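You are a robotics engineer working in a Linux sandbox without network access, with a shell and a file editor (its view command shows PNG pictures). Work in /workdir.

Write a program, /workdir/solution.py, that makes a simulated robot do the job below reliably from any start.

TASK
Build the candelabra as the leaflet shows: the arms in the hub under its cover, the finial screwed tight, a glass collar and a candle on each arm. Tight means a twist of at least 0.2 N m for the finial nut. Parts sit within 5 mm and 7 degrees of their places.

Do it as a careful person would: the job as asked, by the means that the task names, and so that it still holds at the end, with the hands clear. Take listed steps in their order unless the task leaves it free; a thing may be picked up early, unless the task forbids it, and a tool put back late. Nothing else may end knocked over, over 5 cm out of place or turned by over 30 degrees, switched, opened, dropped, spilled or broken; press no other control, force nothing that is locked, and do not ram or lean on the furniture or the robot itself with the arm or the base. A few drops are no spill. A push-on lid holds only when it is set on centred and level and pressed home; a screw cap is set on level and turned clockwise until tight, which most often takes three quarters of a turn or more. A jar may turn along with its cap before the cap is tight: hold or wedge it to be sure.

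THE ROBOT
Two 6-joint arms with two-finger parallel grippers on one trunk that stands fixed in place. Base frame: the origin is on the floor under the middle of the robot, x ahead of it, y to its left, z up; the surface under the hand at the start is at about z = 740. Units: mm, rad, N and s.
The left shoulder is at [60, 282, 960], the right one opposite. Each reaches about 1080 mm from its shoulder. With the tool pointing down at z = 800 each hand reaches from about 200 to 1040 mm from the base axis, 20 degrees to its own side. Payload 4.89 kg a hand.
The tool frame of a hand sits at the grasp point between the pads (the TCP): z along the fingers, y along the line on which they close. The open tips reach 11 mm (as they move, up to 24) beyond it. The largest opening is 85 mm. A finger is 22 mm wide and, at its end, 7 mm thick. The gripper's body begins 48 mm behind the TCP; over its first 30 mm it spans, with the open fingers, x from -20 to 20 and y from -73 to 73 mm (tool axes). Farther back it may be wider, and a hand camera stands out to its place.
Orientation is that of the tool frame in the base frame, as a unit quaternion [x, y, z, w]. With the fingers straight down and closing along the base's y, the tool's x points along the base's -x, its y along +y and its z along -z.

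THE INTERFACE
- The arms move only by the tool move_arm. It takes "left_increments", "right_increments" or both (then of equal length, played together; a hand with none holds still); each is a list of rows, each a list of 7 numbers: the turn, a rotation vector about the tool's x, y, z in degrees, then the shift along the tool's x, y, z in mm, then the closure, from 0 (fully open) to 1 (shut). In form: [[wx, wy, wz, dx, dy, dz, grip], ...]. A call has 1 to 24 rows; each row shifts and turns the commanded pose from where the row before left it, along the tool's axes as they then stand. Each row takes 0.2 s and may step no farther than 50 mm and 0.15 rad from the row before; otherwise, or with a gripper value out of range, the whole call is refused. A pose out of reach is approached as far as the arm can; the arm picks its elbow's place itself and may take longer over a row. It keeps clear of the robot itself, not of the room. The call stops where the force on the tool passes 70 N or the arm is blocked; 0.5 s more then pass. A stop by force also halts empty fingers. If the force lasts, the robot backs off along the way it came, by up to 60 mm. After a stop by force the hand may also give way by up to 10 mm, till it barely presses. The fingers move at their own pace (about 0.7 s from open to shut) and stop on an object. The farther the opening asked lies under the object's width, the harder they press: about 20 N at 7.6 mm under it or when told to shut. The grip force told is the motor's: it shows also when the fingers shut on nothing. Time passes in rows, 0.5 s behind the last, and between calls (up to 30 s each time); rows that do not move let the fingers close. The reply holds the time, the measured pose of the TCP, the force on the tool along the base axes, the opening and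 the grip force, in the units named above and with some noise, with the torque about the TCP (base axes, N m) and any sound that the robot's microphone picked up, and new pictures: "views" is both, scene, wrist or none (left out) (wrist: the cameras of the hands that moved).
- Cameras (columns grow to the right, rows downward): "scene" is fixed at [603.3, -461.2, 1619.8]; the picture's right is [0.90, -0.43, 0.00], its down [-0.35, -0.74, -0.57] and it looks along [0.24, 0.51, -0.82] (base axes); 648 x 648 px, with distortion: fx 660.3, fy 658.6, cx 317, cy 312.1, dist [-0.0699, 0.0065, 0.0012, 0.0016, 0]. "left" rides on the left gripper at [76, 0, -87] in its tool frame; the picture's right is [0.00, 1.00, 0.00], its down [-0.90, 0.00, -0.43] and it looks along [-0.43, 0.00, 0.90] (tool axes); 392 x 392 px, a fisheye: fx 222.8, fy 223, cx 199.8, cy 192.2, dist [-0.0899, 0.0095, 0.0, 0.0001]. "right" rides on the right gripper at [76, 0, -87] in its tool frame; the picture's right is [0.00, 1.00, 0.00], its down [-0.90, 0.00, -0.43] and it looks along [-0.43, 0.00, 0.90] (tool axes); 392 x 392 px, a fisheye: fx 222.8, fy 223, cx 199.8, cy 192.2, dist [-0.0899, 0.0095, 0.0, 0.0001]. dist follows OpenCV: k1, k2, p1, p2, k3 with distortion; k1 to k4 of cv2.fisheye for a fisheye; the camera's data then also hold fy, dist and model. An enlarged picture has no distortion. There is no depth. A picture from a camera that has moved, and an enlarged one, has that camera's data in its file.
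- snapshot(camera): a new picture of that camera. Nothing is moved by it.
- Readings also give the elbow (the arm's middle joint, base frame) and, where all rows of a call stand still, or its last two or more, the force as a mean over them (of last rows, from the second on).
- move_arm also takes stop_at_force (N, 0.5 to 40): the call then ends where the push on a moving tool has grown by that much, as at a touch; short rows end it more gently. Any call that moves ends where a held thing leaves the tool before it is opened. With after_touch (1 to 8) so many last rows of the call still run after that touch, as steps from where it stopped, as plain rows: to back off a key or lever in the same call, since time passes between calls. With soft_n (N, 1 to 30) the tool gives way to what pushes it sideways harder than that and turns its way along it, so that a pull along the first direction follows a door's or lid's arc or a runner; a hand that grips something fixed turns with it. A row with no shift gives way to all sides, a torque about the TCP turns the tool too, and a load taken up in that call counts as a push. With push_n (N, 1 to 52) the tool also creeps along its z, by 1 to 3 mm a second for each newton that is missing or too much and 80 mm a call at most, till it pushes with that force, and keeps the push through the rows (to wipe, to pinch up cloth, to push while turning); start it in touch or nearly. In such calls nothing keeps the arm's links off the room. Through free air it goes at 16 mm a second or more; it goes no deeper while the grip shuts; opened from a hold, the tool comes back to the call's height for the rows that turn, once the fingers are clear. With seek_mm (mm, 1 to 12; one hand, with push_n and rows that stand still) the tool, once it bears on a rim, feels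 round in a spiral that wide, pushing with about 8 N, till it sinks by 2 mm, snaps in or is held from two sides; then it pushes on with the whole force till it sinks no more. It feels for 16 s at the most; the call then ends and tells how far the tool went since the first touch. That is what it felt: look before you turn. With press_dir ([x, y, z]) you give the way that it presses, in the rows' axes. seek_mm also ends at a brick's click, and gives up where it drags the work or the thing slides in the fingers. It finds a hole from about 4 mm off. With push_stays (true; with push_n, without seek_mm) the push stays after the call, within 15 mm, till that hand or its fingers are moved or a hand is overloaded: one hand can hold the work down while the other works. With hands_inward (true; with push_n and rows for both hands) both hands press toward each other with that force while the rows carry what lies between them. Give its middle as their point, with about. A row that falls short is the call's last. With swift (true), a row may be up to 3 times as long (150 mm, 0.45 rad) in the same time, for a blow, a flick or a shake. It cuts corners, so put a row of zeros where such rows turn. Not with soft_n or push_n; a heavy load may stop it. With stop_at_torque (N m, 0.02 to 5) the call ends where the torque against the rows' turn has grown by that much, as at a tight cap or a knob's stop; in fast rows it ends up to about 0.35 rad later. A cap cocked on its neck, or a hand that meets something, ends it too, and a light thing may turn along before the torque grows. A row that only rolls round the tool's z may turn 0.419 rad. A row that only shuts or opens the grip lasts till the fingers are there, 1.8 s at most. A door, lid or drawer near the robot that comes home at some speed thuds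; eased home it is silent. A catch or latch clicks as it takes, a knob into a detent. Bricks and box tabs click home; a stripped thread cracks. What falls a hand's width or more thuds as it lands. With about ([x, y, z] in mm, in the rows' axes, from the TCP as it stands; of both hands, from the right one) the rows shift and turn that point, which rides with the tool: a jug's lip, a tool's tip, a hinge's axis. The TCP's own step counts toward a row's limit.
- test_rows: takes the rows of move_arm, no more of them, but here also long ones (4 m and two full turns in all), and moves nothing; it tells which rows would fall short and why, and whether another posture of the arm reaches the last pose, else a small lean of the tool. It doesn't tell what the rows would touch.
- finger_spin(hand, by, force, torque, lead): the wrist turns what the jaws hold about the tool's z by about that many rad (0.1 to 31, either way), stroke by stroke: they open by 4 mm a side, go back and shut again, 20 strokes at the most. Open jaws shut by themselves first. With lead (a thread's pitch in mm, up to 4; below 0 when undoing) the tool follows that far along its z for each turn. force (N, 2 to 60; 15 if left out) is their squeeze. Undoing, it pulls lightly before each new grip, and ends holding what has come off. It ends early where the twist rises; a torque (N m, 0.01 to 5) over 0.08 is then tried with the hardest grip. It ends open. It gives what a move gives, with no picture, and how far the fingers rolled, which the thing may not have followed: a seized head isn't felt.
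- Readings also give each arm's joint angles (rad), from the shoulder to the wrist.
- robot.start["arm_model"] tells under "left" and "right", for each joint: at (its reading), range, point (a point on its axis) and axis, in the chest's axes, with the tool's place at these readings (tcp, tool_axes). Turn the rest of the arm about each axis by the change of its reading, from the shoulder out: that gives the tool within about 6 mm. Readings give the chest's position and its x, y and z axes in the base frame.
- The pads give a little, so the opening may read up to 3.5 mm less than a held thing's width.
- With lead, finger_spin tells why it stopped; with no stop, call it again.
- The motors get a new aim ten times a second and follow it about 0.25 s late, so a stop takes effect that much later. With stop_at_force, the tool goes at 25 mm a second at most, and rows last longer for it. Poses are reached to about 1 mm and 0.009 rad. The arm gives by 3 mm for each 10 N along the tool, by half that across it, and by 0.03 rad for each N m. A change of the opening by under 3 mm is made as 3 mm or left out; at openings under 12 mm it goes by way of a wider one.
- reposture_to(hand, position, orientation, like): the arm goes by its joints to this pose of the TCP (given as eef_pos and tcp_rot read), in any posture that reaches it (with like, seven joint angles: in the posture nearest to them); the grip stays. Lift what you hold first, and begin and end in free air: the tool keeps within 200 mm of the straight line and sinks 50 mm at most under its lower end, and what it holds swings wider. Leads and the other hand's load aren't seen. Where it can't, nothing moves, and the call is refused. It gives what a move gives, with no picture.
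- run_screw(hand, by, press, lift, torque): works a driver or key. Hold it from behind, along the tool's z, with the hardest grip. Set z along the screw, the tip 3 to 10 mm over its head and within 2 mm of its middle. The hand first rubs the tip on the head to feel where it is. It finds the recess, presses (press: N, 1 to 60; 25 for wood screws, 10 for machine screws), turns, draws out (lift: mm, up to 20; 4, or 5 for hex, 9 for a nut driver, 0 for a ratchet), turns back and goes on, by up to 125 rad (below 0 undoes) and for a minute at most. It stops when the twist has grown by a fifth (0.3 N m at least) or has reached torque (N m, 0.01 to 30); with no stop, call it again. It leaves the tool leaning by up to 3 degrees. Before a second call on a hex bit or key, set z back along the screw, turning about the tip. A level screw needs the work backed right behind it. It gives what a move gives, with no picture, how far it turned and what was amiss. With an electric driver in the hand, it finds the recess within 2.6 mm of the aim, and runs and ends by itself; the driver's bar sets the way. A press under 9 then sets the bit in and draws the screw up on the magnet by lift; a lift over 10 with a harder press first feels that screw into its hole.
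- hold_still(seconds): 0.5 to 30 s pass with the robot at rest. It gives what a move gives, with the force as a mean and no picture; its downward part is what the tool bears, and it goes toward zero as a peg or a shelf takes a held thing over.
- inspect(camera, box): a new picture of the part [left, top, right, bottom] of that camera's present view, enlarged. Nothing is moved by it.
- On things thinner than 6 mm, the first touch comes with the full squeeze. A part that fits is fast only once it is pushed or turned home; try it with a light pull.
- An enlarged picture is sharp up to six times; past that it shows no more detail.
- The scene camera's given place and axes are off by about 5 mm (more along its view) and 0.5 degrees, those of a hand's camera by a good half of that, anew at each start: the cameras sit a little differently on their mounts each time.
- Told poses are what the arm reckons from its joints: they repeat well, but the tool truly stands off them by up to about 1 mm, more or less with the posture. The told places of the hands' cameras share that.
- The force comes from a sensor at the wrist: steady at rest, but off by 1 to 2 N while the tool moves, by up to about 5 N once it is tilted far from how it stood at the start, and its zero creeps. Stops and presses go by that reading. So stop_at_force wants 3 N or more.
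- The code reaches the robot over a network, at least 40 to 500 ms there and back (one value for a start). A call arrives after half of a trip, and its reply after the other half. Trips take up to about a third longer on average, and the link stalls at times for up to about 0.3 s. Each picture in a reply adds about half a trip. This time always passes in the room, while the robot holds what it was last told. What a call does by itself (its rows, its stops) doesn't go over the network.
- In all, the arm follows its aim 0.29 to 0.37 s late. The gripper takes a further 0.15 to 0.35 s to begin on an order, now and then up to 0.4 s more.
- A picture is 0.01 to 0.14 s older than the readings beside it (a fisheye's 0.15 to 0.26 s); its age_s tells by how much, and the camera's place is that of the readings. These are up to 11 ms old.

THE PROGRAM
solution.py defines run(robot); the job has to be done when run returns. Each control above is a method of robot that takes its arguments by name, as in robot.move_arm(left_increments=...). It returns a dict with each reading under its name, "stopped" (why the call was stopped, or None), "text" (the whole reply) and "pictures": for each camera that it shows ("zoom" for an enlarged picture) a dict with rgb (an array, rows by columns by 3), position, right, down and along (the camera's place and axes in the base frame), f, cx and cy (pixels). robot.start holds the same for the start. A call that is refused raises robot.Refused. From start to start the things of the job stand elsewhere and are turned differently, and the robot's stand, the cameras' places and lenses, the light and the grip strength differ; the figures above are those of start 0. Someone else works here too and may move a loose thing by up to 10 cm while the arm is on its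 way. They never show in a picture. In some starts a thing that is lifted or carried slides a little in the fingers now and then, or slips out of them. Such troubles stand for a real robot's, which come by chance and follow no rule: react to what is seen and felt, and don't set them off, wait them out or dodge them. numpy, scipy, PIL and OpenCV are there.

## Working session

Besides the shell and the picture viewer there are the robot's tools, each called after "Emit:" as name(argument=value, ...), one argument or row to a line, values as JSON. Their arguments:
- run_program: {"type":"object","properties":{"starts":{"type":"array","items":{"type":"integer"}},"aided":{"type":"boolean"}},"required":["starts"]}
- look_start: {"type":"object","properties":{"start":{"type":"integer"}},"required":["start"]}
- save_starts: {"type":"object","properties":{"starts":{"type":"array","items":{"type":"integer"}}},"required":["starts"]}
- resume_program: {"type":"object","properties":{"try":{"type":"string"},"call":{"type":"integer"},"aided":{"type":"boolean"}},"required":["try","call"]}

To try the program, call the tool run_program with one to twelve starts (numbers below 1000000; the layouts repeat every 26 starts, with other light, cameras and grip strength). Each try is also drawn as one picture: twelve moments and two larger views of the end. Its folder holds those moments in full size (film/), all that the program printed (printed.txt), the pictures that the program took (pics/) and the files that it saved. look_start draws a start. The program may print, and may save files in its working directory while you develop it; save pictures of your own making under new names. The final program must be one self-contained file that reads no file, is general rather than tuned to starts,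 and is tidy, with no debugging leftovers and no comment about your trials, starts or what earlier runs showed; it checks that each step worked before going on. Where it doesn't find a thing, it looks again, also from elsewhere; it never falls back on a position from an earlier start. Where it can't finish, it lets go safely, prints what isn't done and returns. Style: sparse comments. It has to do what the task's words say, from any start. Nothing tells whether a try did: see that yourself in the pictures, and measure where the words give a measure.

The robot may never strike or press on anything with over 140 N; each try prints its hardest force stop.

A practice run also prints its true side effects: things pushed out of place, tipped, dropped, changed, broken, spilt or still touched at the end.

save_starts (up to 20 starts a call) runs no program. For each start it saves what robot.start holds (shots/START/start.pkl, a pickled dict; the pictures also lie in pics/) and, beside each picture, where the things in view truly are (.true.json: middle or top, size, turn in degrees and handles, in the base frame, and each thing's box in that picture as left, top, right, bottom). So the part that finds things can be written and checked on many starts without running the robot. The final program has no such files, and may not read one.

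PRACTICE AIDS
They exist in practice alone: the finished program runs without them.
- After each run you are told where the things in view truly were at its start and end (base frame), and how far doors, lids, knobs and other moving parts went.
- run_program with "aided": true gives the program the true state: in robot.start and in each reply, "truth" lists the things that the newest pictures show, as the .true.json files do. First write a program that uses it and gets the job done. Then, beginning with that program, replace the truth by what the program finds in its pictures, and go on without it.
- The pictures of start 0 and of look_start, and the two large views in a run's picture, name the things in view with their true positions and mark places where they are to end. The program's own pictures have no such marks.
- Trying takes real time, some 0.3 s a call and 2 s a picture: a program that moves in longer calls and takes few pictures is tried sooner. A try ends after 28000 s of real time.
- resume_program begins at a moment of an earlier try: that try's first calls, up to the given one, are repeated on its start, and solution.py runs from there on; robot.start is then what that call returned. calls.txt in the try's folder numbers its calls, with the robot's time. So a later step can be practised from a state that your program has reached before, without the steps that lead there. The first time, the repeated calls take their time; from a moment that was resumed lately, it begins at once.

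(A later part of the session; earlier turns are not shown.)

```bash
cd /workdir/dev && cat a_geom.py b_shapes.py c_parts.py
```

```text
import collections
import contextlib
import copy
import functools
import heapq
import itertools

import numpy as np
import cv2
from scipy import ndimage
from scipy.interpolate import CubicSpline
from scipy.spatial.transform import Rotation

HANDS = ('left', 'right')
EX, EY, EZ = np.eye(3)
DOWN = np.diag([-1.0, 1.0, -1.0])
TABLE, BOARD, TALLEST, TRUNK = 740.0, 748.0, 850.0, 235.0


# ---------------------------------------------------------------- geometry

def norm(v):
    return np.linalg.norm(v, axis=-1)


def unit(v):
    v = np.asarray(v, float)
    return v / np.maximum(norm(v), 1e-9)[..., None]


def rot(axis, degrees):
    v = np.radians(np.asarray(degrees, float))[..., None] * np.asarray(axis, float)
    return Rotation.from_rotvec(v.reshape(-1, 3)).as_matrix().reshape(v.shape[:-1] + (3, 3))


def pose(R=np.eye(3), p=(0, 0, 0)):
    R, p = np.asarray(R, float), np.asarray(p, float)
    T = np.zeros(np.broadcast_shapes(R.shape[:-2], p.shape[:-1]) + (4, 4))
    T[..., :3, :3], T[..., :3, 3], T[..., 3, 3] = R, p, 1
    return T


def inv(T):
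    Rt = np.swapaxes(T[..., :3, :3], -1, -2)
    return pose(Rt, -(Rt @ T[..., :3, 3:])[..., 0])


def apply(T, P):
    P = np.asarray(P, float)
    if P.ndim == 1:
        return T[..., :3, :3] @ P + T[..., :3, 3]
    return P @ np.swapaxes(T[..., :3, :3], -1, -2) + T[..., None, :3, 3]


def moved(T, d):
    return pose(T[..., :3, :3], T[..., :3, 3] + d)


def turned(T, v, about):
    R = Rotation.from_rotvec(v).as_matrix()
    return pose(R, about - R @ about) @ T


def turn_between(A, B):
    return Rotation.from_matrix(B[:3, :3] @ A[:3, :3].T).as_rotvec()


def swing(a, b):
    c = np.cross(a, b)
    return unit(c) * np.arctan2(norm(c), np.dot(a, b))


def angle(a, b):
    return np.degrees(np.arccos(np.clip(np.sum(unit(a) * unit(b), -1), -1, 1)))


def heading(v):
    return np.degrees(np.arctan2(v[..., 1], v[..., 0]))


def level(degrees):
    return rot(EZ, degrees) @ EX


def line(A, B, step=40.0, turn=0.14):
    v, d = turn_between(A, B), B[:3, 3] - A[:3, 3]
    n = max(1, int(np.ceil(max(norm(d) / step, norm(v) / turn))))
    s = np.arange(1, n + 1)[:, None] / n
    return pose(Rotation.from_rotvec(s * v).as_matrix() @ A[:3, :3], A[:3, 3] + s * d)


def between(points, s):
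    return np.stack([np.interp(s, range(len(points)), column) for column in np.transpose(points)], -1)


def lattice(*axes):
    return np.stack(np.meshgrid(*axes, indexing='ij'), -1).reshape(-1, len(axes)).astype(float)


class Chain:
    """Kinematics of one arm, in the elbow-up posture that it starts in."""
    UPPER, FORE, ASIDE, WRIST, TOOL = 425.0, 392.0, 135.0, 100.0, 242.0

    def __init__(self, hand, start):
        model = start['arm_model'][hand]
        self.side = 1 if hand == 'left' else -1
        self.base = np.add(start['chest position'], model['point'][0])
        self.limits = np.degrees(np.delete(model['range'], 2, 0))

    def forward(self, q):
        s = self.side
        q1, q2, q3, q4, q5, q6 = np.moveaxis(q, -1, 0)
        plane = rot(EZ, -s * q1)
        elbow = self.UPPER * rot(EY, q2) @ EZ
        wrist = elbow + self.FORE * rot(EY, q2 + q3) @ EZ
        pitch = rot(EY, q2 + q3 - q4)
        knuckle = wrist - s * self.ASIDE * EY
        links = np.stack([elbow, wrist, knuckle, knuckle + self.WRIST * pitch @ EX], -2)
        links = links @ np.swapaxes(plane, -1, -2) + self.base
        R = plane @ pitch @ rot(EX, s * (q5 - 90)) @ rot(EZ, s * q6) @ DOWN
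        return pose(R, links[..., 3, :] + self.TOOL * R[..., 2]), links

    def balls(self, q):
        T, links = self.forward(q)
        joints = np.concatenate([links, apply(T, (0, 0, -225))[..., None, :]], -2)
        return between(np.eye(5), [0, 0.3, 0.5, 0.68, 0.85, 1, 1.5, 2, 2.5, 3, 4]) @ joints

    def tour(self, stops, pace, point=None):
        """Tool poses from stop to stop, a share of the longest row apart. The joints go straight, or else that point of the tool."""
        def at(s):
            tools = self.forward(between(stops, s))[0]
            return tools if point is None else moved(tools, between(apply(self.forward(stops)[0], point), s) - apply(tools, point))

        s = np.linspace(0, len(stops) - 1, 40 * len(stops) - 39)
        steps = inv(at(s[:-1])) @ at(s[1:])
        effort = np.maximum(norm(steps[:, :3, 3]) / 44, Rotation.from_matrix(steps[:, :3, :3]).magnitude() / 0.135)
        effort = np.r_[0, np.cumsum(effort + 1e-6)]
        return at(np.interp(np.linspace(0, effort[-1], int(np.ceil(effort[-1] / pace)) + 1)[1:], effort, s))

    def inverse(self, T):
        """Joint angles in degrees, and the slack: under 0 the pose is out of reach, from 1 on it is easy."""
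        s, R = self.side, T[..., :3, :3]
        w = T[..., :3, 3] - self.TOOL * R[..., 2] - self.base
        r = np.sqrt(np.maximum(w[..., 0] ** 2 + w[..., 1] ** 2 - self.ASIDE ** 2, 1))
        yaw = heading(w) + np.degrees(np.arctan2(s * self.ASIDE, r))
        R = rot(EZ, -yaw) @ R
        bend = np.degrees(np.arcsin(np.clip(R[..., 1, 2], -1, 1)))
        pitch = np.degrees(np.arctan2(-R[..., 0, 2], -R[..., 2, 2]))
        roll = heading((rot(EX, -bend) @ rot(EY, -pitch) @ R @ DOWN)[..., 0])
        x = r - self.WRIST * np.cos(np.radians(pitch))
        z = w[..., 2] + self.WRIST * np.sin(np.radians(pitch))
        span = np.hypot(x, z)
        fold = np.arccos(np.clip((span ** 2 - self.UPPER ** 2 - self.FORE ** 2) / (2 * self.UPPER * self.FORE), -1, 1))
        lift = np.arctan2(x, z) - np.arctan2(self.FORE * np.sin(fold), self.UPPER + self.FORE * np.cos(fold))
        lift, fold = np.degrees(lift), np.degrees(fold)
        q = np.stack([-s * yaw, lift, fold, lift + fold - pitch, 90 + s * bend, s * roll], -1)
        room = np.minimum(q - self.limits[:, 0], self.limits[:, 1] - q).min(-1)
        ahead = self.base[0] + x * np.cos(np.radians(yaw)) + np.minimum(s * self.ASIDE * np.sin(np.radians(yaw)), 0)
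        slack = np.min([(self.UPPER + self.FORE - 10 - span) / 50, (span - 300) / 50, (room - 4) / 20, (ahead - TRUNK) / 50,
                        (68 + s * bend) / 25, (53 - s * bend) / 15, (110 - np.abs(pitch)) / 10], 0)
        return q, slack


# ---------------------------------------------------------------- shapes

def resample(points, step):
    points = np.asarray(points, float)
    s = np.r_[0, np.cumsum(norm(np.diff(points, axis=0)))]
    t = np.linspace(0, s[-1], max(2, int(round(s[-1] / step)) + 1))
    return np.stack([np.interp(t, s, c) for c in points.T], -1)


def box_distance(P, centre, half):
    d = np.abs(P - centre) - half
    return norm(np.maximum(d, 0)) + np.minimum(d.max(-1), 0)


class Field:
    """Signed distance to a filled polygon or a curve in a plane, as a table."""

    def __init__(self, points, filled, cell=0.25):
        self.cell, self.low = cell, points.min(0) - 12
        size = np.ceil((points.max(0) + 12 - self.low) / cell).astype(int)
        mask = np.zeros(size, np.uint8)
        corners = [np.round((points - self.low)[:, ::-1] / cell * 16).astype(np.int32)]
        if filled:
            cv2.fillPoly(mask, corners, 1, shift=4)
        else:
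            cv2.polylines(mask, corners, False, 1, shift=4)
        self.table = (ndimage.distance_transform_edt(mask == 0) - ndimage.distance_transform_edt(mask) + mask) * cell

    def __call__(self, a, b):
        i, j = (a - self.low[0]) / self.cell + 0.5, (b - self.low[1]) / self.cell + 0.5
        ci, cj = np.clip(i, 0, self.table.shape[0] - 1), np.clip(j, 0, self.table.shape[1] - 1)
        return np.hypot(self.table[ci.astype(int), cj.astype(int)], self.cell * np.hypot(i - ci, j - cj)) * \
            np.sign(self.table[ci.astype(int), cj.astype(int)] + 1e-9)


class Shape:
    """A rigid thing: its distance field, points on its skin, and the edges that it shows from a given eye."""

    def __init__(self, name, step=2.0):
        self.name, self.step, self.zones, self.usual = name, step, ('z',), (0, 180)
        self.solids, self.skins, self.pairs, self.creases, self.glimpses = [], [], [], [], {}

    def patch(self, P, N):
        both = np.concatenate([P, N], -1)
        self.pairs.append(np.stack([both, np.roll(both, 1, 1)], -2).reshape(-1, 2, 6))
        self.pairs.append(np.stack([both[:-1], both[1:]], -2).reshape(-1, 2, 6))

    def crease(self, P, tangent, first, second, weight):
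        self.creases.append(np.concatenate(
            [*np.broadcast_arrays(P, tangent, first, second), np.full((len(P), 1), weight)], -1))

    def lathe(self, profile, at=(0, 0, 0)):
        """The profile runs anticlockwise in (radius, height); a third number weighs that corner's edge."""
        C = np.array([p[:2] for p in profile], float)
        sides = unit(np.diff(C, axis=0))
        faces = sides[:, ::-1] * [1, -1]

        def spin(rz, count):
            a = np.arange(count) * 2 * np.pi / count
            return np.stack(np.broadcast_arrays(rz[..., :1] * np.cos(a), rz[..., :1] * np.sin(a), rz[..., 1:]), -1)

        def count_for(radius):
            return max(12, int(2 * np.pi * radius / self.step))

        for i, face in enumerate(faces):
            rz = resample(C[i:i + 2], self.step)
            rz, count = (rz[1:] + rz[:-1]) / 2, count_for(C[i:i + 2, 0].max())
            outer = face[0] > -0.01
            if outer:
                self.skins.append(spin(rz, count).reshape(-1, 3) + at)
            if outer and face[0] > 0.01:
                self.patch(spin(rz, max(count, 36)) + at, spin(np.tile(face, (len(rz), 1)), max(count, 36)))
            if i and C[i, 0] > 0:
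                count, before = count_for(C[i, 0]), faces[i - 1]
                ring = spin(C[i], count)
                weight = profile[i][2] if len(profile[i]) > 2 else float(angle(before, face) > 25)
                self.crease(ring + at, unit(np.cross(EZ, ring)), spin(before, count), spin(face, count), weight)
        field = Field(np.r_[C, C[::-1] * [-1, 1]], True)
        self.solids.append(lambda P: field(np.hypot(P[..., 0] - at[0], P[..., 1] - at[1]), P[..., 2] - at[2]))
        return self

    def tube(self, curve, radius):
        C = resample(curve, self.step)
        side = unit(np.gradient(C, axis=0)) @ [[0, 0, 1], [-1, 0, 0]]
        a = np.arange(18)[:, None] * np.pi / 9
        N = side[:, None] * np.cos(a) + EY * np.sin(a)
        P = (C @ [[1, 0, 0], [0, 0, 1]])[:, None] + radius * N
        self.patch(P, N)
        self.skins.append(P.reshape(-1, 3))
        field = Field(curve, False)
        self.solids.append(lambda Q: np.hypot(field(Q[..., 0], Q[..., 2]), Q[..., 1]) - radius)
        return self

    def prism(self, corners, top, up=EZ, weight=1.0, hole=False):
        """Edges of a flat polygon that runs anticlockwise about `up`, and of the walls that go `top` down from it."""
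        corners = np.asarray(corners, float)
        sides = unit(np.roll(corners, -1, 0) - corners)
        walls = np.cross(sides, up) * (-1 if hole else 1)
        for i, corner in enumerate(corners):
            P = resample([corner, corners[(i + 1) % len(corners)]], self.step)
            P = (P[1:] + P[:-1]) / 2
            self.crease(P, sides[i], up, walls[i], weight)
            if top:
                self.crease(P - top * up, sides[i], -up, walls[i], weight)
                P = resample([corner, corner - top * up], self.step)
                self.crease((P[1:] + P[:-1]) / 2, up, walls[i - 1], walls[i], weight)
        return self

    def box(self, low, high, weight=1.0):
        (x0, y0, z0), (x1, y1, z1) = low, high
        self.prism([(x0, y0, z1), (x1, y0, z1), (x1, y1, z1), (x0, y1, z1)], z1 - z0, weight=weight)
        centre, half = np.add(low, high) / 2, np.subtract(high, low) / 2
        P = lattice(*[resample([[a], [b]], self.step)[:, 0] for a, b in zip(low, high)])
        self.skins.append(P[box_distance(P, centre, half) > -0.01])
        self.solids.append(lambda Q: box_distance(Q, centre, half))
        return self

    def socket(self, centre, depth, weight):
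        solid, middle = self.solids.pop(), np.subtract(centre, [0, 0, depth / 2 - 5])
        self.solids.append(lambda P: np.maximum(solid(P), -box_distance(P, middle, (5.5, 4.5, depth / 2 + 5))))
        return self.prism(opening_of(*centre), 0, weight=weight, hole=True)

    def finish(self, **facts):
        self.__dict__.update(facts)
        skin = np.concatenate(self.skins)
        self.skin = skin[np.unique(np.round(skin / (2 * self.step)), axis=0, return_index=True)[1]]
        self.middle = (skin.min(0) + skin.max(0)) / 2
        self.reach = norm(skin - self.middle).max()
        self.pairs = np.concatenate(self.pairs) if self.pairs else np.zeros((0, 2, 6))
        self.offsets = np.sum(self.pairs[..., :3] * self.pairs[..., 3:], -1)
        self.normals = np.ascontiguousarray(self.pairs[..., 3:].reshape(-1, 3))
        self.creases = np.concatenate(self.creases)
        self.strides = np.cumsum(np.minimum(1.2 + 0.15 * np.arange(40), 3.5))
        self.strides = self.strides[self.strides < 2 * self.reach, None]
        return self

    def distance(self, P):
        return np.min([solid(P) for solid in self.solids], 0)

    def covers(self, eye, P):
        ray, gap = unit(eye - P), self.middle - P
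        nearest = np.sum(gap * ray, -1)
        hit = (np.sum(gap * gap, -1) - nearest ** 2 < self.reach ** 2) & (nearest > -self.reach)
        if hit.any():
            steps = np.maximum(nearest[hit] - self.reach, 1.0) + np.arange(0, min(2 * self.reach, 170), 2.5)[:, None]
            hit[hit] = (self.distance(P[hit] + steps[..., None] * ray[hit]) < np.minimum(0.1 * steps - 0.2, 0.8)).any(0)
        return hit

    def likelihood(self, R):
        tilt = angle(R[..., :3, 2], EZ)
        return np.where((tilt >= self.usual[0]) & (tilt <= self.usual[1]), 1.0, 0.65)

    def zone(self, P):
        axis, *cuts = self.zones
        return np.searchsorted(cuts, np.hypot(P[:, 0], P[:, 1]) if axis == 'r' else P[:, 'xyz'.index(axis)])

    def glimpse(self, direction):
        """An equal number of edge points and normals from each zone, as seen from afar."""
        key = tuple(np.round(direction * 6).astype(int))
        if key not in self.glimpses:
            P, N, weight, _ = self.edges(self.middle + 500 * unit(key), 2.0)
            zone, picks = self.zone(P), []
            for k in range(3):
                share = weight * (zone == k) if np.sum(zone == k) > 4 else weight
                picks.append(np.searchsorted(np.cumsum(share), (np.arange(PROBES) + 0.3 + 0.2 * k) / PROBES * share.sum()))
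            self.glimpses[key] = np.array([P[picks] - self.middle, N[picks]]).reshape(2, -1, 3)
        return self.glimpses[key]

    def edges(self, eye, spacing=None):
        """Edge points seen from the eye, the normals of their planes of sight, weights, and which are outlines."""
        g = (self.normals @ eye).reshape(-1, 2) - self.offsets
        cross = g[:, 0] * g[:, 1] < 0
        s = (g[cross, :1] / (g[cross, :1] - g[cross, 1:]))
        rim = self.pairs[cross, 0] * (1 - s) + self.pairs[cross, 1] * s
        C = self.creases
        sight = unit(eye - C[:, :3])
        first, second = np.sum(C[:, 6:9] * sight, -1), np.sum(C[:, 9:12] * sight, -1)
        outline = first * second < 0
        across = np.cross(C[:, 3:6], sight)
        keep = (outline | ((first > 0) & (C[:, 12] > 0))) & (norm(across) > 0.25)
        across = unit(across[keep])
        across *= np.sign(np.sum(across * (C[keep, 6:9] + C[keep, 9:12]), -1) + 1e-9)[:, None]
        P, N = np.r_[rim[:, :3], C[keep, :3]], np.r_[unit(rim[:, 3:]), across]
        weight = np.r_[np.full(len(rim), 0.7), np.where(outline[keep], np.maximum(C[keep, 12], 0.7), C[keep, 12])]
        outline = np.r_[np.ones(len(rim), bool), outline[keep]]
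        if spacing:
            cell = np.round(P / spacing) @ [1, 1e3, 1e6]
            pick = np.unique(cell, return_index=True)[1]
            P, N, weight, outline = P[pick], N[pick], weight[pick], outline[pick]
        ray = P + self.strides[:, None] * unit(eye - P)
        seen = (self.distance(ray).min(0) > -0.3) & (self.distance(P + 0.4 * N * outline[:, None]) > -0.3)
        return P[seen], N[seen], weight[seen], outline[seen]


# ---------------------------------------------------------------- the kit

SEAT, BEAD_HEIGHT, HUB_TOP, HUB_HEIGHT, COVER_HEIGHT, ROD_TOP = 40.0, 46.0, 29.7, 41.0, 22.0, 162.0
SOCKET_RADIUS, PEG, CUP, PAN, CUP_FLOOR, CUP_RIM = 19.1, 25.5, 80.0, 10.8, 16.0, 38.8


def opening_of(x, y, z):
    return np.array([(-1, -1, 0), (1, -1, 0), (1, 1, 0), (-1, 1, 0)]) * [5.25, 4.25, 0] + [x, y, z]


def attitudes(tilts, turns):
    return np.array([rot(EZ, turn) @ rot(EX, tilt) for tilt in tilts for turn in turns])


def around(step):
    return np.arange(0, 360, step)


def attitudes_all(step):
    tilts = np.arange(0, 181, step)
    counts = np.maximum(np.round(360 / step * np.sin(np.radians(tilts))), 1)
    return np.concatenate([rot(EZ, around(360 / count)) @ rot(EX, tilt) for tilt, count in zip(tilts, counts)])


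def make_kit():
    flat, tipped = attitudes([0], [0]), attitudes([14], around(60))
    over = np.r_[attitudes([180], [0]), attitudes([166], around(60))]
    foot = Shape('foot', 3.0).lathe([(0, 0), (60, 0), (60, 5.8), (48, 10.5, 0), (36, 15.5, 0), (19.9, 21.6, 1), (8.5, 27, 0),
                                     (14, SEAT - 1, 0), (14, SEAT), (4, SEAT, 0.5), (4, ROD_TOP - 1, 0.5),
                                     (3.2, ROD_TOP, 1.5), (0, ROD_TOP)]).finish(rests=flat, zones=('z', 15, 45))
    belly = [(25.9 * np.cos(a), 23 + 25.9 * np.sin(a), 0) for a in np.linspace(-1.093, 1.093, 9)]
    bead = Shape('bead').lathe([(4.5, 1.5, 2), (6.1, 0, 2), *belly, (4.5, BEAD_HEIGHT, 2), (4.5, 1.5)])
    bead.finish(zones=('r', 8), rests=attitudes_all(18))
    hub = Shape('hub').lathe([(4.5, 1.5), (6.1, 0), (27.5, 0, 0.5), (29, 1.5, 0.5), (29, HUB_TOP), (10, HUB_TOP, 0.5),
                              (10, HUB_HEIGHT), (4.5, HUB_HEIGHT), (4.5, 1.5)])
    for turn in around(120):
        hub.prism(opening_of(SOCKET_RADIUS, 0, HUB_TOP) @ rot(EZ, turn).T, 0, weight=2.0, hole=True)
    spins = rot(EZ, np.arange(0, 120, 15))
    hub.finish(zones=('r', 11, 26), usual=(0, 28), rests=np.r_[(np.r_[flat, tipped][:, None] @ spins).reshape(-1, 3, 3), attitudes([90], around(15)),
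                           attitudes([158], around(30)), over])
    knots = [(9, 5), (18, 4.85), (28, 0.5), (38, -10.2), (50, -19), (64, -21), (73, -17), (81, 0)]
    arm = Shape('arm').box((-5, -4, -PEG), (5, 4, 0)).box((-5, -5.75, 0), (10.4, 5.75, 10.45))
    arm.tube(CubicSpline(np.arange(8), knots)(np.linspace(0, 7, 80)), 3.85)
    arm.lathe([(0, -0.4), (4.5, -0.4, 0.5), (18, 7.75, 0.7), (18, PAN), (12.5, PAN, 0.5), (12.5, CUP_RIM), (10.9, CUP_RIM),
               (9.6, CUP_RIM - 1.2, 0.5), (9.6, CUP_FLOOR, 0.3), (0, CUP_FLOOR)], (CUP, 0, 0))
    lies = [(0, 2), (25, 0), (52, -5), (70, 0), (86, 5), (102, 7), (94, 18), (140, 0), (180, 0)]
    lies = [rot(EY, -pitch) @ rot(EX, roll) for tilt, pitch in lies for roll in {tilt, -tilt % 360}]
    arm.finish(zones=('x', 12, 61), usual=(0, 115), rests=(rot(EZ, around(6))[:, None] @ lies).reshape(-1, 3, 3))
    cover = Shape('cover').lathe([(4.6, 1.5), (6.2, 0), (27, 0), (27.3, 5), (26.2, 11), (22.3, 16.5, 0), (18.3, 20.5, 0),
                                  (11, COVER_HEIGHT, 0), (4.6, COVER_HEIGHT, 2), (4.6, 1.5)])
    cover.finish(zones=('r', 8), usual=(0, 28), rests=np.r_[flat, tipped, over, attitudes([35, 90, 145], around(20))])
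    collar = Shape('collar').lathe([(13.45, 1.5), (15, 0), (19, 0, 0), (24.4, 3, 0), (28.1, 8, 0), (29, 14, 0), (27.2, 20),
                                    (13.45, 20), (13.45, 1.5)])
    collar.finish(zones=('r', 16), usual=(0, 28), rests=np.r_[flat, tipped, over, attitudes([35, 90, 145], around(20))])
    finial = Shape('finial', 1.5).lathe([(0, 12), (3.8, 12, 0.3), (3.8, 1), (5.4, 0), (10.8, 0, 0), (13.8, 2.25), (13.8, 15.4),
                                         (5.15, 21.3, 0.7), (8.05, 28.5), (1.6, 42), (0, 42)])
    finial.finish(zones=('z', 8, 20), usual=(55, 130), rests=np.r_[flat, tipped, attitudes([72, 90, 112], around(10))])
    candle = Shape('candle').lathe([(0, 0), (8, 0), (9, 1), (9.3, 75.7), (7.1, 87.85, 0), (2.1, 94), (0, 94)])
    candle.finish(zones=('z', 40, 74), usual=(0, 10), rests=np.r_[flat, attitudes([70, 90, 108], around(6))])

    facing = attitudes([0], np.arange(-120, -59, 2))
    rack = Shape('rack', 4.0).box((-120, -125, 0), (120, 125, 8))
    for y in (-80, 0, 80):
        rack.box((-47, y - 8, 8), (-31, y + 8, 13), 0.5).box((-108.5, y - 9, 8), (-87.5, y + 9, 29), 0.5).socket((-98, y, 29), 19, 1.0)
    rack.lathe([(0, 8), (4, 8), (4, 18), (2.5, 19), (0, 19)], (76, -67, 0)).finish(rests=facing, zones=('z', 8.5))
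    tray = Shape('tray', 4.0).box((-120, -125, 0), (120, 125, 8))
    for x in (-75, 0, 75):
        tray.lathe([(11, 8), (17.5, 8), (17.5, 24), (11, 24), (11, 8)], (x, 85, 0))
    tray.finish(rests=facing, zones=('z', 8.5))
    slope = unit([0, -260, 151])
    sheet = np.array([(-210, 0, 5), (210, 0, 5), (210, 151, 265), (-210, 151, 265)], float)
    leaflet = Shape('leaflet', 8.0).prism(sheet, 0, slope)
    leaflet.skins.append(np.linspace(resample(sheet[[0, 3]], 8), resample(sheet[[1, 2]], 8), 53).reshape(-1, 3))
    leaflet.solids.append(lambda P: np.maximum(box_distance(P, (0, 96, 132), (210, 97, 133)), (P - sheet[0]) @ slope))
    leaflet.finish(zones=('x', -209, 209), rests=attitudes([0], np.arange(-106, -73, 1.0)))
    leaflet.reach += 30
    return {s.name: s for s in (foot, bead, hub, arm, cover, collar, finial, candle, rack, tray, leaflet)}


# ---------------------------------------------------------------- the hand

MOUNT = pose(np.array([(0, 1, 0), unit([-0.9028, 0, -0.43]), unit([-0.43, 0, 0.9028])]).T, (76, 0, -87))


def fingertip(opening):
    return np.sqrt(57.15 ** 2 - (opening / 2 - 4.5) ** 2) - 32.2


def pad_shape(opening):
    tip, corner, half, length = fingertip(opening) - 0.5, 4.3, 11.2, 37.5
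    a = np.linspace(0, np.pi / 2, 4)
    end = np.c_[half - corner + corner * np.cos(a), tip - corner + corner * np.sin(a)]
    outline = np.r_[[(half, tip - length)], end, end[::-1] * [-1, 1], [(-half, tip - length)]]
    shape = Shape('pads', 1.5)
    for side in (1, -1):
        y = side * (opening / 2 + 0.4)
        face = np.insert(outline, 1, y, 1)
        shape.prism(face[::side], 6.4, -side * EY)
        shape.crease(resample([(half, y + side * 1.3, tip - length), (half, y + side * 1.3, tip - corner)], 1.5), EZ, EX, EX, 1.0)
        shape.skins.append(face)
        shape.solids.append(lambda P, c=(0, y + side * 3.2, tip - length / 2 - 1): box_distance(P, c, (half, 3.2, length / 2 - 1)))
    return shape.finish()


class Gripper:
    """The hand at one opening, as boxes in the tool frame; each skin point has the room that it wants."""
    name = 'hand'

    def __init__(self, opening):
        w, tip = opening / 2, fingertip(opening)
        boxes = []

        def bar(a, b, wide, thick, room):
            a, b = np.array(a, float), np.array(b, float)
            along = unit(b - a)
            side = EX if abs(along[0]) < 0.5 else EY
            boxes.append((pose(np.c_[side, np.cross(along, side), along], (a + b) / 2), (wide / 2, thick / 2, norm(b - a) / 2), room))

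        crank = np.radians(-4 + 44 * (1 - opening / 85))
        for s in (1, -1):
            elbow = (0, s * (31 + 33 * np.cos(crank)), -90 + 33 * np.sin(crank))
            bar((0, s * (w + 3.4), tip - 37.5), (0, s * (w + 3.4), tip), 22, 6.8, 0)
            bar((0, s * (w + 10), tip - 42), (0, s * (w + 10), tip - 6.5), 22, 6.5, 0)
            bar((0, s * (w + 8), tip - 40), (0, s * 13, -90), 36, 12, 2)
            bar((0, s * (w + 6), tip - 45), (0, s * (w + 33), tip - 51), 26, 13, 2)
            bar((0, s * (w + 26), tip - 48), elbow, 24, 14, 3)
            bar((0, s * 30, -88), elbow, 24, 16, 3)
        bar((0, 0, -48), (0, 0, -66), 32, 50, 1.5)
        bar((0, 0, -66), (0, 0, -100), 36, 82, 2)
        bar((0, 0, -95), (0, 0, -185), 72, 72, 4)
        bar((-44, 0, -82), (-44, 0, -129), 28, 92, 4)
        bar((90.5, 0, -117), (78, 0, -90.5), 30, 30, 4)
        bar((30, 0, -127), (80, 0, -108), 16, 12, 4)
        self.frames = np.array([b[0] for b in boxes])
        self.into, self.halves = inv(self.frames), np.array([b[1] for b in boxes])
        skins, rooms = [], []
        for frame, half, room in boxes:
            P = lattice(*[resample([[-h], [h]], (3.5, 7, 7, 9, 12)[int(room)])[:, 0] for h in half])
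            skins.append(apply(frame, P[box_distance(P, 0, np.array(half)) > -0.01]))
            rooms.append(np.full(len(skins[-1]), float(room)))
        skin, room = np.concatenate(skins), np.concatenate(rooms)
        outside = self.distance(skin) > -1
        self.skin, self.room = skin[outside], room[outside]
        self.middle, self.reach = np.array([0, 0, -80.0]), 135.0

    def distance(self, P):
        return box_distance(apply(self.into, P.reshape(-1, 3)), 0, self.halves[:, None]).min(0).reshape(P.shape[:-1])

    def covers(self, eye, P):
        start = apply(self.into, eye)[:, None]
        ray = apply(self.into, P) - start + 1e-9
        a, b = (-self.halves[:, None] - start) / ray, (self.halves[:, None] - start) / ray
        enter, leave = np.minimum(a, b).max(-1), np.maximum(a, b).min(-1)
        return ((enter < leave) & (enter > 0.1) & (enter < 0.992)).any(0)


@functools.lru_cache(None)
def gripper(opening):
    return Gripper(opening)


class Ball:
    name, middle, reach = 'limb', np.zeros(3), 60.0

    def distance(self, P):
        return norm(P) - self.reach

    def covers(self, eye, P):
        ray = unit(eye - P)
        along = -np.sum(P * ray, -1)
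        return (along > 0) & (along < norm(eye - P)) & (norm(P + along[:, None] * ray) < self.reach)


Grasp = collections.namedtuple('Grasp', 'tool width cost kind')


def grasps_about(point, width, bites, cost=0.0, turns=around(15), leans=around(15)):
    """Tool poses that close across the part's axis at the point, with the fingertips a bite beyond it."""
    found = []
    for (k, bite), lean in itertools.product(enumerate(bites), leans):
        for R in rot(EZ, turns) @ rot(EY, lean) @ DOWN:
            tool = pose(R, point + (bite - fingertip(width)) * R[:, 2])
            blind = (max(30 - angle(apply(tool, MOUNT[:3, 3]) - np.multiply(point, [1, 1, 0]), EZ), 0) / 13) ** 2
            found.append(Grasp(tool, width, cost + blind + 0.6 * k, (bite, lean)))
    return found


@functools.lru_cache(None)
def grasps(shape):
    if shape.name == 'arm':
        found = grasps_about((4, 0, 6.5), 11.5, (4.5, 3), 0, turns=[0, 180], leans=range(-40, 41, 8))
        found += grasps_about((CUP, 0, 27), 25, (9, 5), 0.5)
        found = [grasp._replace(kind=k) for k, grasp in enumerate(found)]
    else:
        height, width, bites = {
            'foot': (140, 8, (12,)), 'bead': (23, 51, (11, 7)), 'hub': (22, 58, (8, 4)), 'cover': (6, 54, (3.5, 1.5, -0.5)),
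            'collar': (14, 58, (8, 4)), 'finial': (9, 27, (6, 3)), 'candle': (62, 18, (12, 6))}[shape.name]
        found = grasps_about((0, 0, height), width, bites)

    def fits(grasp):
        claw = gripper(round(grasp.width) + 3)
        return (shape.distance(apply(grasp.tool, claw.skin)) - claw.room).min() > 0
    return [grasp for grasp in found if fits(grasp)]
```

```bash
cd /workdir/dev && cat d_vision.py e_search.py
```

```text
# ---------------------------------------------------------------- pictures

FINE = (2, 1.3, 0.8, 0.5, 0.35)


def edge_tensor(image):
    smooth = cv2.GaussianBlur(image, (0, 0), 0.7)
    gx, gy = cv2.Scharr(smooth, -1, 1, 0, scale=1 / 32), cv2.Scharr(smooth, -1, 0, 1, scale=1 / 32)
    return cv2.GaussianBlur(np.stack([(gx * gx - gy * gy).mean(-1), (2 * gx * gy).mean(-1)], -1), (0, 0), 0.6)


def edge_strength(slope, faint):
    return slope ** 2 / (slope ** 2 + faint ** 2) * (1 + np.minimum(slope, 0.15) / 0.15) / 2


class View:
    """A pinhole picture with its edge maps. `screens` are the shapes, with their poses, that may hide things in it."""

    def __init__(self, picture, camera, screens=()):
        self.camera, self.screens = camera, list(screens)
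        self.f, self.centre = picture['f'], np.array([picture['cx'], picture['cy']])
        self.rgb = picture['rgb']
        self.size = np.array(self.rgb.shape[1::-1])
        image = np.log(self.rgb.astype(np.float32) + 25)
        grey = image.mean(-1, keepdims=True)
        image = self.image = grey + 1.6 * (image - grey)
        self.levels, self.kept = [], np.ones(self.size[::-1], np.float32)
        for _ in range(4):
            self.levels.append(edge_tensor(image))
            image = cv2.pyrDown(image)
        self.faint = 0.012 + 2 * np.sqrt(np.percentile(norm(self.levels[0]), 20))

    def changed(self, **changes):
        view = copy.copy(self)
        view.__dict__.pop('relief', None)
        view.__dict__.update(changes)
        return view

    def behind(self, things):
        return self.changed(screens=self.screens + [(thing.shape, thing.T) for thing in things])

    def rubbed(self, dots):
        mask = np.ones_like(self.kept)
        for P, radius in dots:
            uv, depth = self.project(P)
            inside = ((uv > -10) & (uv < self.size + 10)).all(-1)
            for at, size in zip(np.round(uv[inside]).astype(int).tolist(), radius * self.f / depth[inside]):
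                cv2.circle(mask, at, round(size), 0, -1)
        if mask.all():
            return self
        levels = [tensor * mask[::2 ** k, ::2 ** k, None] for k, tensor in enumerate(self.levels)]
        return self.changed(kept=self.kept * mask, levels=levels)

    def relief(self):
        return Relief(self)

    @property
    def eye(self):
        return self.camera[:3, 3]

    def project(self, P):
        q = (P - self.eye) @ self.camera[:3, :3]
        depth = np.maximum(q[..., 2], 1.0)
        return self.centre + self.f * q[..., :2] / depth[..., None], depth

    def rays(self, uv):
        uv = (np.asarray(uv, float) - self.centre) / self.f
        return np.concatenate([uv, np.ones(uv.shape[:-1] + (1,))], -1) @ self.camera[:3, :3].T

    def at_height(self, uv, z):
        rays = self.rays(uv)
        return self.eye + rays * (z - self.eye[2]) / rays[..., 2:]

    def shows(self, P, border=3):
        uv, _ = self.project(P)
        inside = ((uv > border) & (uv < self.size - 1 - border)).all(-1)
        for shape, T in self.screens:
            if inside.any():
                back = inv(T)
                inside[inside] = ~shape.covers(apply(back, self.eye), apply(back, P[inside]))
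        return inside

    def edges(self, shape, T, spacing=None):
        P, N, weight, outline = shape.edges(apply(inv(T), self.eye), spacing)
        P, N = apply(T, P), N @ T[:3, :3].T
        seen = self.shows(P)
        return P[seen], N[seen], weight[seen], outline[seen], weight.sum()

    def search(self, P, N, width):
        """Offsets in mm along N of the picture's edges near the points, with their strengths."""
        uv, depth = self.project(P)
        normal = N @ self.camera[:3, :3]
        stretch = norm(normal[:, :2])
        normal = normal[:, :2] / stretch[:, None]
        pixel = depth / self.f * stretch
        span = 2.5 * width / np.median(pixel)
        tier = int(np.clip(np.ceil(np.log2(span / 9)), 0, len(self.levels) - 1))
        count = int(max(span / 2 ** tier, 5)) + 1
        steps = np.arange(-count, count + 1)
        at = (uv[:, None] / 2 ** tier + steps[:, None] * normal[:, None]).astype(np.float32)
        tensor = cv2.remap(self.levels[tier], at, None, cv2.INTER_LINEAR)
        energy = norm(tensor) + 1e-12
        wanted = np.stack([normal[:, 0] ** 2 - normal[:, 1] ** 2, 2 * normal[:, 0] * normal[:, 1]], -1)
        agree = np.maximum(np.sum(tensor * wanted[:, None], -1) / energy, 0)[:, 1:-1]
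        g = np.sqrt(energy)
        before, here, after = g[:, :-2], g[:, 1:-1], g[:, 2:]
        peak = (here >= before) & (here > after)
        shift = np.clip((before - after) / (2 * np.minimum(before - 2 * here + after, -1e-9)), -0.5, 0.5)
        strength = peak * agree ** 3 * edge_strength(here, self.faint)
        return (steps[1:-1] + shift) * (pixel * 2 ** tier)[:, None], strength, pixel


def match(view, P, N, width):
    offset, strength, pixel = view.search(P, N, width)
    width = np.maximum(width, 0.8 * pixel)[:, None]
    pull = strength * np.exp(-0.5 * (offset / width) ** 2)
    best = pull.max(1)
    share = pull ** 3 + 1e-12
    return np.sum(share * offset, 1) / share.sum(1), best, pixel


def tie_point(local, normal, through, sigma):
    return np.r_[local, 1.0], np.r_[normal, -np.dot(normal, through)], sigma


def tie_axis(local, normal, degrees):
    return np.r_[local, 0.0], np.r_[normal, 0.0], np.radians(degrees)


def standing(degrees=0.1):
    return [tie_axis(EZ, EX, degrees), tie_axis(EZ, EY, degrees), tie_point(np.zeros(3), EZ, TABLE * EZ, 0.7)]


def leash(shape, T, millimetres, degrees, axes=np.eye(3)):
    """Ties that keep the pose near T, along and about the columns of `axes`."""
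    a, shifts, turns = axes.T, np.broadcast_to(millimetres, 3), np.broadcast_to(degrees, 3)
    return [tie_point(shape.middle, a[k], apply(T, shape.middle), shifts[k]) for k in range(3)] + \
        [tie_axis(a[k - 2] @ T[:3, :3], a[k - 1], turns[k]) for k in range(3)]


def fit(shape, T, views, widths=(3, 2, 1.3, 0.8, 0.5, 0.35), ties=(), spacing=None, rounds=2):
    """Aligns the shape's edges with the views. Each tie holds a point or direction of it to a plane."""
    for width in widths:
        seen = [(view, view.edges(shape, T, spacing)) for view in views]
        start = T
        for _ in range(rounds):
            middle = apply(T, shape.middle)
            H, b = np.diag([1 / 0.15 ** 2] * 3 + [1 / 5.0 ** 2] * 3), np.zeros(6)
            D = T @ inv(start)
            for view, (P, N, weight, _, _) in seen:
                if len(P) < 5:
                    continue
                P, N = apply(D, P), N @ D[:3, :3].T
                offset, trust, pixel = match(view, P, N, width)
                J = np.c_[np.cross(P - middle, N), N]
                w = weight * trust / (0.15 + 0.25 * width ** 2 + 2 * pixel ** 2)
                H, b = H + (J.T * w) @ J, b + (J.T * w) @ offset
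            for local, plane, sigma in ties:
                X = T @ local
                J = np.r_[np.cross(X[:3] - X[3] * middle, plane[:3]), X[3] * plane[:3]] / sigma
                H, b = H + np.outer(J, J), b - J * (plane @ X) / sigma
            step = np.linalg.solve(H, b)
            T = moved(turned(T, step[:3], middle), step[3:])
    return T


def nudged(shape, T, view, degrees=0.15):
    """The pose, shifted across the line of sight so that it fits the view."""
    ray = unit(apply(T, shape.middle) - view.eye)
    across = unit(np.cross(ray, view.camera[:3, 0]))
    return fit(shape, T, [view], (3,) + FINE, leash(shape, T, (3, 3, 0.05), degrees, np.c_[np.cross(across, ray), across, ray]))


def support(shape, T, views, width=0.5):
    """How well the views bear the pose out in all zones of the shape, from 0 to 1."""
    found, total, shown = np.zeros(3), np.zeros(3), 0.0
    for view in views:
        P, N, weight, _, whole = view.edges(shape, T)
        if len(P) >= 5:
            trust = match(view, P, N, width)[1]
            chance = (match(view, P + 5 * width * N, N, width)[1] + match(view, P - 5 * width * N, N, width)[1]) / 2
            u, v = np.round(view.project(P)[0]).astype(int).T
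            zone = shape.zone(apply(inv(T), P))
            found += np.bincount(zone, weight * (trust - 0.5 * chance), 3)
            total += np.bincount(zone, weight * (0.35 + 0.65 * view.kept[v, u]), 3)
            shown += weight.sum() / whole
    if not shown:
        return 0.0
    share = np.sqrt(total) / np.sqrt(total).sum()
    return (np.prod((np.maximum(found / (total + 1), 0) + 0.03) ** share) - 0.03) * shown / (shown + 0.15)


# ---------------------------------------------------------------- finding things

CELL, LAYER, BINS, PLANE, PROBES = 3.0, 5.0, 8, 760.0, 20
BOARDS, GLASS = ('rack', 'tray'), ('bead', 'cover', 'collar')
STANDING = BOARDS + ('leaflet', 'foot')
STOCK = (['leaflet'], ['rack', 'tray'], ['foot'], ['collar'] * 3 + ['cover', 'bead'], ['hub'], ['candle'] * 3, ['arm'] * 3,
         ['finial'])
ROOM = np.array([(480.0, -800.0), (1200.0, 950.0)])


class Relief:
    """A view's edges as they fall on a level plane, one map for each direction of edge."""

    def __init__(self, view):
        self.eye = view.eye
        rays = view.rays(lattice([0, view.size[0]], [0, view.size[1]]))
        corners = view.eye[:2] + rays[:, :2] * (PLANE - view.eye[2]) / np.minimum(rays[:, 2:], -0.02)
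        self.low = np.clip(corners.min(0), ROOM[0], ROOM[1] - 30)
        self.count = np.maximum((np.minimum(corners.max(0), ROOM[1]) - self.low) / CELL, 10).astype(int)
        P = lattice(*[a + np.arange(2 * n) * CELL / 2 for a, n in zip(self.low, self.count)], [PLANE])
        P = P.reshape(*2 * self.count, 3)
        uv, depth = view.project(P)
        uv, blur = uv.astype(np.float32), 0.2 * CELL * view.f / np.median(depth)
        image = cv2.remap(cv2.GaussianBlur(view.image, (0, 0), blur), uv, None, cv2.INTER_LINEAR, borderMode=cv2.BORDER_REPLICATE)
        tensor = edge_tensor(image)
        energy = norm(tensor) + 1e-12
        seen = view.shows(P[::2, ::2].reshape(-1, 3)).reshape(self.count).astype(np.uint8)
        seen = cv2.erode(seen, np.ones((3, 3), np.uint8)).astype(np.float32)
        strength = edge_strength(np.sqrt(energy), view.faint + 0.01) * cv2.remap(view.kept, uv, None, cv2.INTER_LINEAR)
        self.maps = np.zeros((BINS + 1, *self.count + 2), np.int16)
        for k, a in enumerate(np.arange(BINS) * 2 * np.pi / BINS):
            edge = strength * np.maximum(tensor @ np.float32([-np.cos(a), np.sin(a)]) / energy, 0) ** 2
            edge = cv2.GaussianBlur(cv2.dilate(edge, np.ones((3, 3), np.uint8)), (0, 0), 1.0)[::2, ::2] * seen
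            self.maps[k, 1:-1, 1:-1] = 60 * (edge - 0.8 * cv2.GaussianBlur(edge, (0, 0), 4) * seen)
        self.maps[BINS, 1:-1, 1:-1] = 60 * cv2.GaussianBlur(seen, (0, 0), 4)

    def layer(self, xs, ys, z, which):
        scale = (self.eye[2] - PLANE) / max(self.eye[2] - z, 20)
        i, j = [np.clip(np.round((e + (v - e) * scale - low) / CELL).astype(int) + 1, 0, n + 1)
                for v, e, low, n in zip((xs, ys), self.eye, self.low, self.count)]
        return self.maps[which].take(i, -2).take(j, -1)


def sweep_tile(shape, reliefs, low, count, ground):
    heights = ground - ((shape.skin - shape.middle) @ shape.rests[:, 2].T).min(0)
    margin = int(shape.reach / CELL) + 2
    xs, ys = [a + np.arange(-margin, n + margin + 1) * CELL for a, n in zip(low, count)]
    total = np.zeros((len(heights), 3, count[0] * len(ys)), np.int16)
    cover = np.zeros(count)
    for relief in reliefs:
        seen = relief.layer(xs[margin:-margin - 1], ys[margin:-margin - 1], PLANE, BINS) / 60
        if seen.mean() < 0.1:
            continue
        cover += seen
        sight = unit(relief.eye - [*(low + count * CELL / 2), PLANE])
        P, N = np.einsum('tij,tkpj->ktpi', shape.rests, [shape.glimpse(d) for d in sight @ shape.rests])
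        tiers, tier = np.unique(np.round((P[..., 2] + heights[:, None]) / LAYER), return_inverse=True)
        volume = np.array([relief.layer(xs, ys, z, slice(BINS)) for z in tiers * LAYER])
        i, j = np.moveaxis(np.round(P[..., :2] / CELL).astype(int) + margin, -1, 0)
        turn = np.round(heading(N) * BINS / 180).astype(int) % BINS
        first = np.ravel_multi_index((tier.reshape(i.shape), turn, i, j), volume.shape)
        windows = np.lib.stride_tricks.sliding_window_view(volume.ravel(), total.shape[2])
        for row, index in zip(total, first):
            row += windows[index.reshape(3, -1)].sum(1, dtype=np.int16)
    total = total.reshape(len(heights), 3, count[0], -1)[..., :count[1]] / np.float32(60 * PROBES * (cover + 0.7))
    total, odds, found = np.prod(np.maximum(total, 0) + 0.02, 1), shape.likelihood(shape.rests), []
    for odd in np.unique(odds):
        kind = np.flatnonzero(odds == odd)
        score, best = odd * np.cbrt(total[kind].max(0)) - 0.02, kind[total[kind].argmax(0)]
        for i, j in np.argwhere((score == ndimage.maximum_filter(score, 5)) & (score > 0.03)):
            R, middle = shape.rests[best[i, j]], [xs[i + margin], ys[j + margin], heights[best[i, j]]]
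            found.append((score[i, j], pose(R, middle - R @ shape.middle)))
    return found


def sweep(shape, views, low, high, ground=TABLE + 5):
    """Scores and rough poses of the shape at rest with its middle between the corners."""
    reliefs = [view.relief for view in views]
    low, span = np.asarray(low, float), np.subtract(high, low)
    tiles = np.ceil(span / 150)
    count = np.ceil(span / tiles / CELL).astype(int)
    return [hit for tile in lattice(*map(np.arange, tiles))
            for hit in sweep_tile(shape, reliefs, low + tile * count * CELL, count, ground)]


class Thing:
    def __init__(self, shape, T):
        self.shape, self.name, self.T = shape, shape.name, T
        self.score, self.lost, self.seat = 0.0, False, None

    @property
    def middle(self):
        return apply(self.T, self.shape.middle)

    @property
    def skin(self):
        return apply(self.T, self.shape.skin)

    def distance(self, P):
        return self.shape.distance(apply(inv(self.T), P))

    def near(self, others, gap=0.0):
        return [o for o in others if o is not self and norm(o.middle - self.middle) < o.shape.reach + self.shape.reach + gap]

    def intrudes(self, others, depth):
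        for other in self.near(others):
            gaps = other.distance(self.skin)
            if gaps.min() < -depth or (other.name not in BOARDS and np.mean(gaps < 2) > 0.2):
                return True
        return False


class Group:
    """Things that are fitted as one shape, in the frame of the base."""

    def __init__(self, things):
        self.things, self.middle = things, np.mean([thing.middle for thing in things], 0)

    def edges(self, eye, spacing):
        found = []
        for thing in self.things:
            P, N, weight, outline = thing.shape.edges(apply(inv(thing.T), eye), spacing)
            P, N, seen = apply(thing.T, P), N @ thing.T[:3, :3].T, np.ones(len(P), bool)
            for other in thing.near(self.things, 200):
                seen &= ~other.shape.covers(apply(inv(other.T), eye), apply(inv(other.T), P))
            found.append((P[seen], N[seen], weight[seen], outline[seen]))
        return [np.concatenate(column) for column in zip(*found)]

    def zone(self, P):
        return np.zeros(len(P), int)


def colours(views, P):
    """The logarithm of the colour at the points in each view, NaN where it doesn't show them."""
    found = np.full((len(views), len(P), 3), np.nan)
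    for row, view in zip(found, views):
        seen = view.shows(P)
        u, v = np.round(view.project(P[seen])[0]).astype(int).T
        row[seen] = np.log(view.rgb[v, u] + 10.0)
    return found


def table_corners(views):
    xs, ys = np.arange(520, 960, 3.0), np.arange(*ROOM[:, 1], 3.0)
    c = np.ma.masked_invalid(colours(views, lattice(xs, ys, [TABLE]))).mean(0).filled(0).reshape(len(xs), len(ys), 3)
    red, warmth = c[..., 0], c[..., 0] - c[..., 2]
    inner = np.ix_(xs > 640, np.abs(ys - 100) < 400)
    wood = (warmth > np.percentile(warmth[inner], 75) - 0.3) & (red > np.median(red[inner]) - 0.4)
    runs, _ = ndimage.label(ndimage.binary_closing(wood.mean(0) > 0.2, np.ones(9)))
    across = runs == np.bincount(runs)[1:].argmax() + 1
    return np.array([(xs[wood[:, across].mean(1) > 0.25][0], ys[across][0]), (1040, ys[across][-1])])


def without(views, things, table=None, fixtures=False):
    """Copies of the views with the edges of known things rubbed out."""
    rubbed = []
    for view in views:
        dots = []
        for thing in things:
            rim, skin = view.edges(thing.shape, thing.T)[0], thing.skin
            if thing.name in BOARDS:
                plate = np.abs(apply(inv(thing.T), rim)).max(1) > 118
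                rim, skin = (rim, skin[skin[:, 2] > BOARD + 3]) if fixtures else (rim[plate], skin[:0])
            dots += [(rim, 3.0), (skin, 1.5 * thing.shape.step)]
        if table is not None:
            (x0, y0), (x1, y1) = table
            dots.append((resample([(x1, y0, TABLE), (x0, y0, TABLE), (x0, y1, TABLE), (x1, y1, TABLE)], 3.0), 5.0))
        rubbed.append(view.rubbed(dots))
    return rubbed


def facing(thing, views):
    return [v for v in views if v.shows(thing.skin[::7]).mean() > (0.3 if thing.shape.reach < 100 else 0.1)]


def glassy(thing, views):
    c = colours(views, thing.skin).reshape(-1, 3)
    c = c[np.isfinite(c[:, 0])]
    return np.mean((c[:, 2] > c[:, 1] + 0.1) & (c[:, 0] > c[:, 1] + 0.3)) if len(c) else 0.0


def rate(thing, views, width=0.7):
    thing.score = support(thing.shape, thing.T, facing(thing, views), width) * thing.shape.likelihood(thing.T)
    return thing.score


def refit(shape, T, views, enough, jolts):
    """The best fit from the pose, and from poses near it or near that fit for as long as it isn't good enough."""
    best, chance = (-1, T), np.random.default_rng(0)
    for k in range(jolts + 1):
        start = (T, best[1])[k % 2]
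        if k:
            start = moved(turned(start, chance.normal(0, 0.09, 3), apply(start, shape.middle)), chance.normal((0, 0, 1.5), 2.5))
        found = fit(shape, start, views, (3, 2, 1.4, 1, 0.7), standing() if shape.name in STANDING else (), 2.5)
        best = max(best, (support(shape, found, views, 0.7), found), key=lambda pair: pair[0])
        if best[0] >= enough:
            break
    return best


def candidates(shape, views, known, table, low, high, seeds=(), tries=10, barred=(), enough=0.0):
    """Things of that shape that the views may show at rest among the known ones."""
    found, jolts, hits, front = [], 14, sweep(shape, views, low, high), table[0, 0]
    if shape.name == 'arm' and low[0] < front:
        hits += sweep(shape, views, low, (front + 30, high[1]), TABLE - 12)
    for T in [*seeds, *(T for _, T in sorted(hits, key=lambda hit: -hit[0]))]:
        thing = Thing(shape, T)
        if any(other.shape is shape and norm(other.middle - thing.middle) < 25 for other in barred):
            continue
        near = facing(thing, views)
        if not near or all(Thing(shape, moved(T, dz * EZ)).intrudes(known, 7) for dz in (0, 7)):
            continue
        if (glassy(thing, near) < 0.06) if shape.name in GLASS else (glassy(thing, near) > 0.25):
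            continue
        score, thing.T = refit(shape, T, near, enough, jolts)
        skin = thing.skin
        if TABLE - 9 < skin[(skin[:, 0] > front + 8) & (skin[:, 1] < table[1, 1] - 8), 2].min(initial=np.inf) < TABLE + 35:
            found.append(thing)
        tries, jolts = tries - 1, 0 if score >= enough else max(jolts - 3, 0)
        if tries <= 0:
            break
    return found


def bores(bead, views):
    """Poses of the bead, either way up, with its bore at the darkest spots that the views show on it."""
    R, shape, found = attitudes_all(4), bead.shape, []
    rings = np.array([radius * level(around(45)) + BEAD_HEIGHT / 2 * EZ for radius in (1.5, 3.2, 7.5)]).reshape(-1, 3)
    for view in views:
        near = R[angle(R[:, :, 2], view.eye - bead.middle) < 62]
        red = colours([view], apply(pose(near, bead.middle), rings).reshape(-1, 3))[0, :, 0].reshape(-1, 3, 8)
        dark = np.nan_to_num(np.percentile(red[:, 2], 20, 1) - np.percentile(red[:, :2], 70, (1, 2)))
        for _ in range(2):
            best = near[dark.argmax()]
            found += [pose(flip, bead.middle - flip @ shape.middle) for flip in best @ rot(EX, [0, 180]) if dark.max() > 0.05]
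            dark[angle(near[:, :, 2], best[:, 2]) < 20] = 0
    return [Thing(shape, fit(shape, T, views, FINE)) for T in found]


def mouth(bead, views):
    """How plainly the most direct view shows the end of the bore, which is chamfered on the underside; and its slant."""
    view = max(views, key=lambda view: abs(unit(view.eye - bead.middle) @ bead.T[:3, 2]))
    slant, ring = angle(view.eye - bead.middle, bead.T[:3, 2]), level(around(8))
    P = apply(bead.T, 4.5 * ring + BEAD_HEIGHT * EZ if slant < 90 else 6.1 * ring)
    N = unit(np.cross(np.cross(EZ, ring) @ bead.T[:3, :3].T, view.eye - P))
    return np.median(match(view, P, N, 0.35)[1]) * (1 if slant < 90 else 2.5), min(slant, 180 - slant)


def holders(name, known):
    places = {('tray', 'candle'): [(x, 85, 8) for x in (-75, 0, 75)], ('rack', 'arm'): [(-98, y, 37.5) for y in (-80, 0, 80)]}
    return [thing.T @ pose(p=p) for thing in known for p in places.get((thing.name, name), [])]
```

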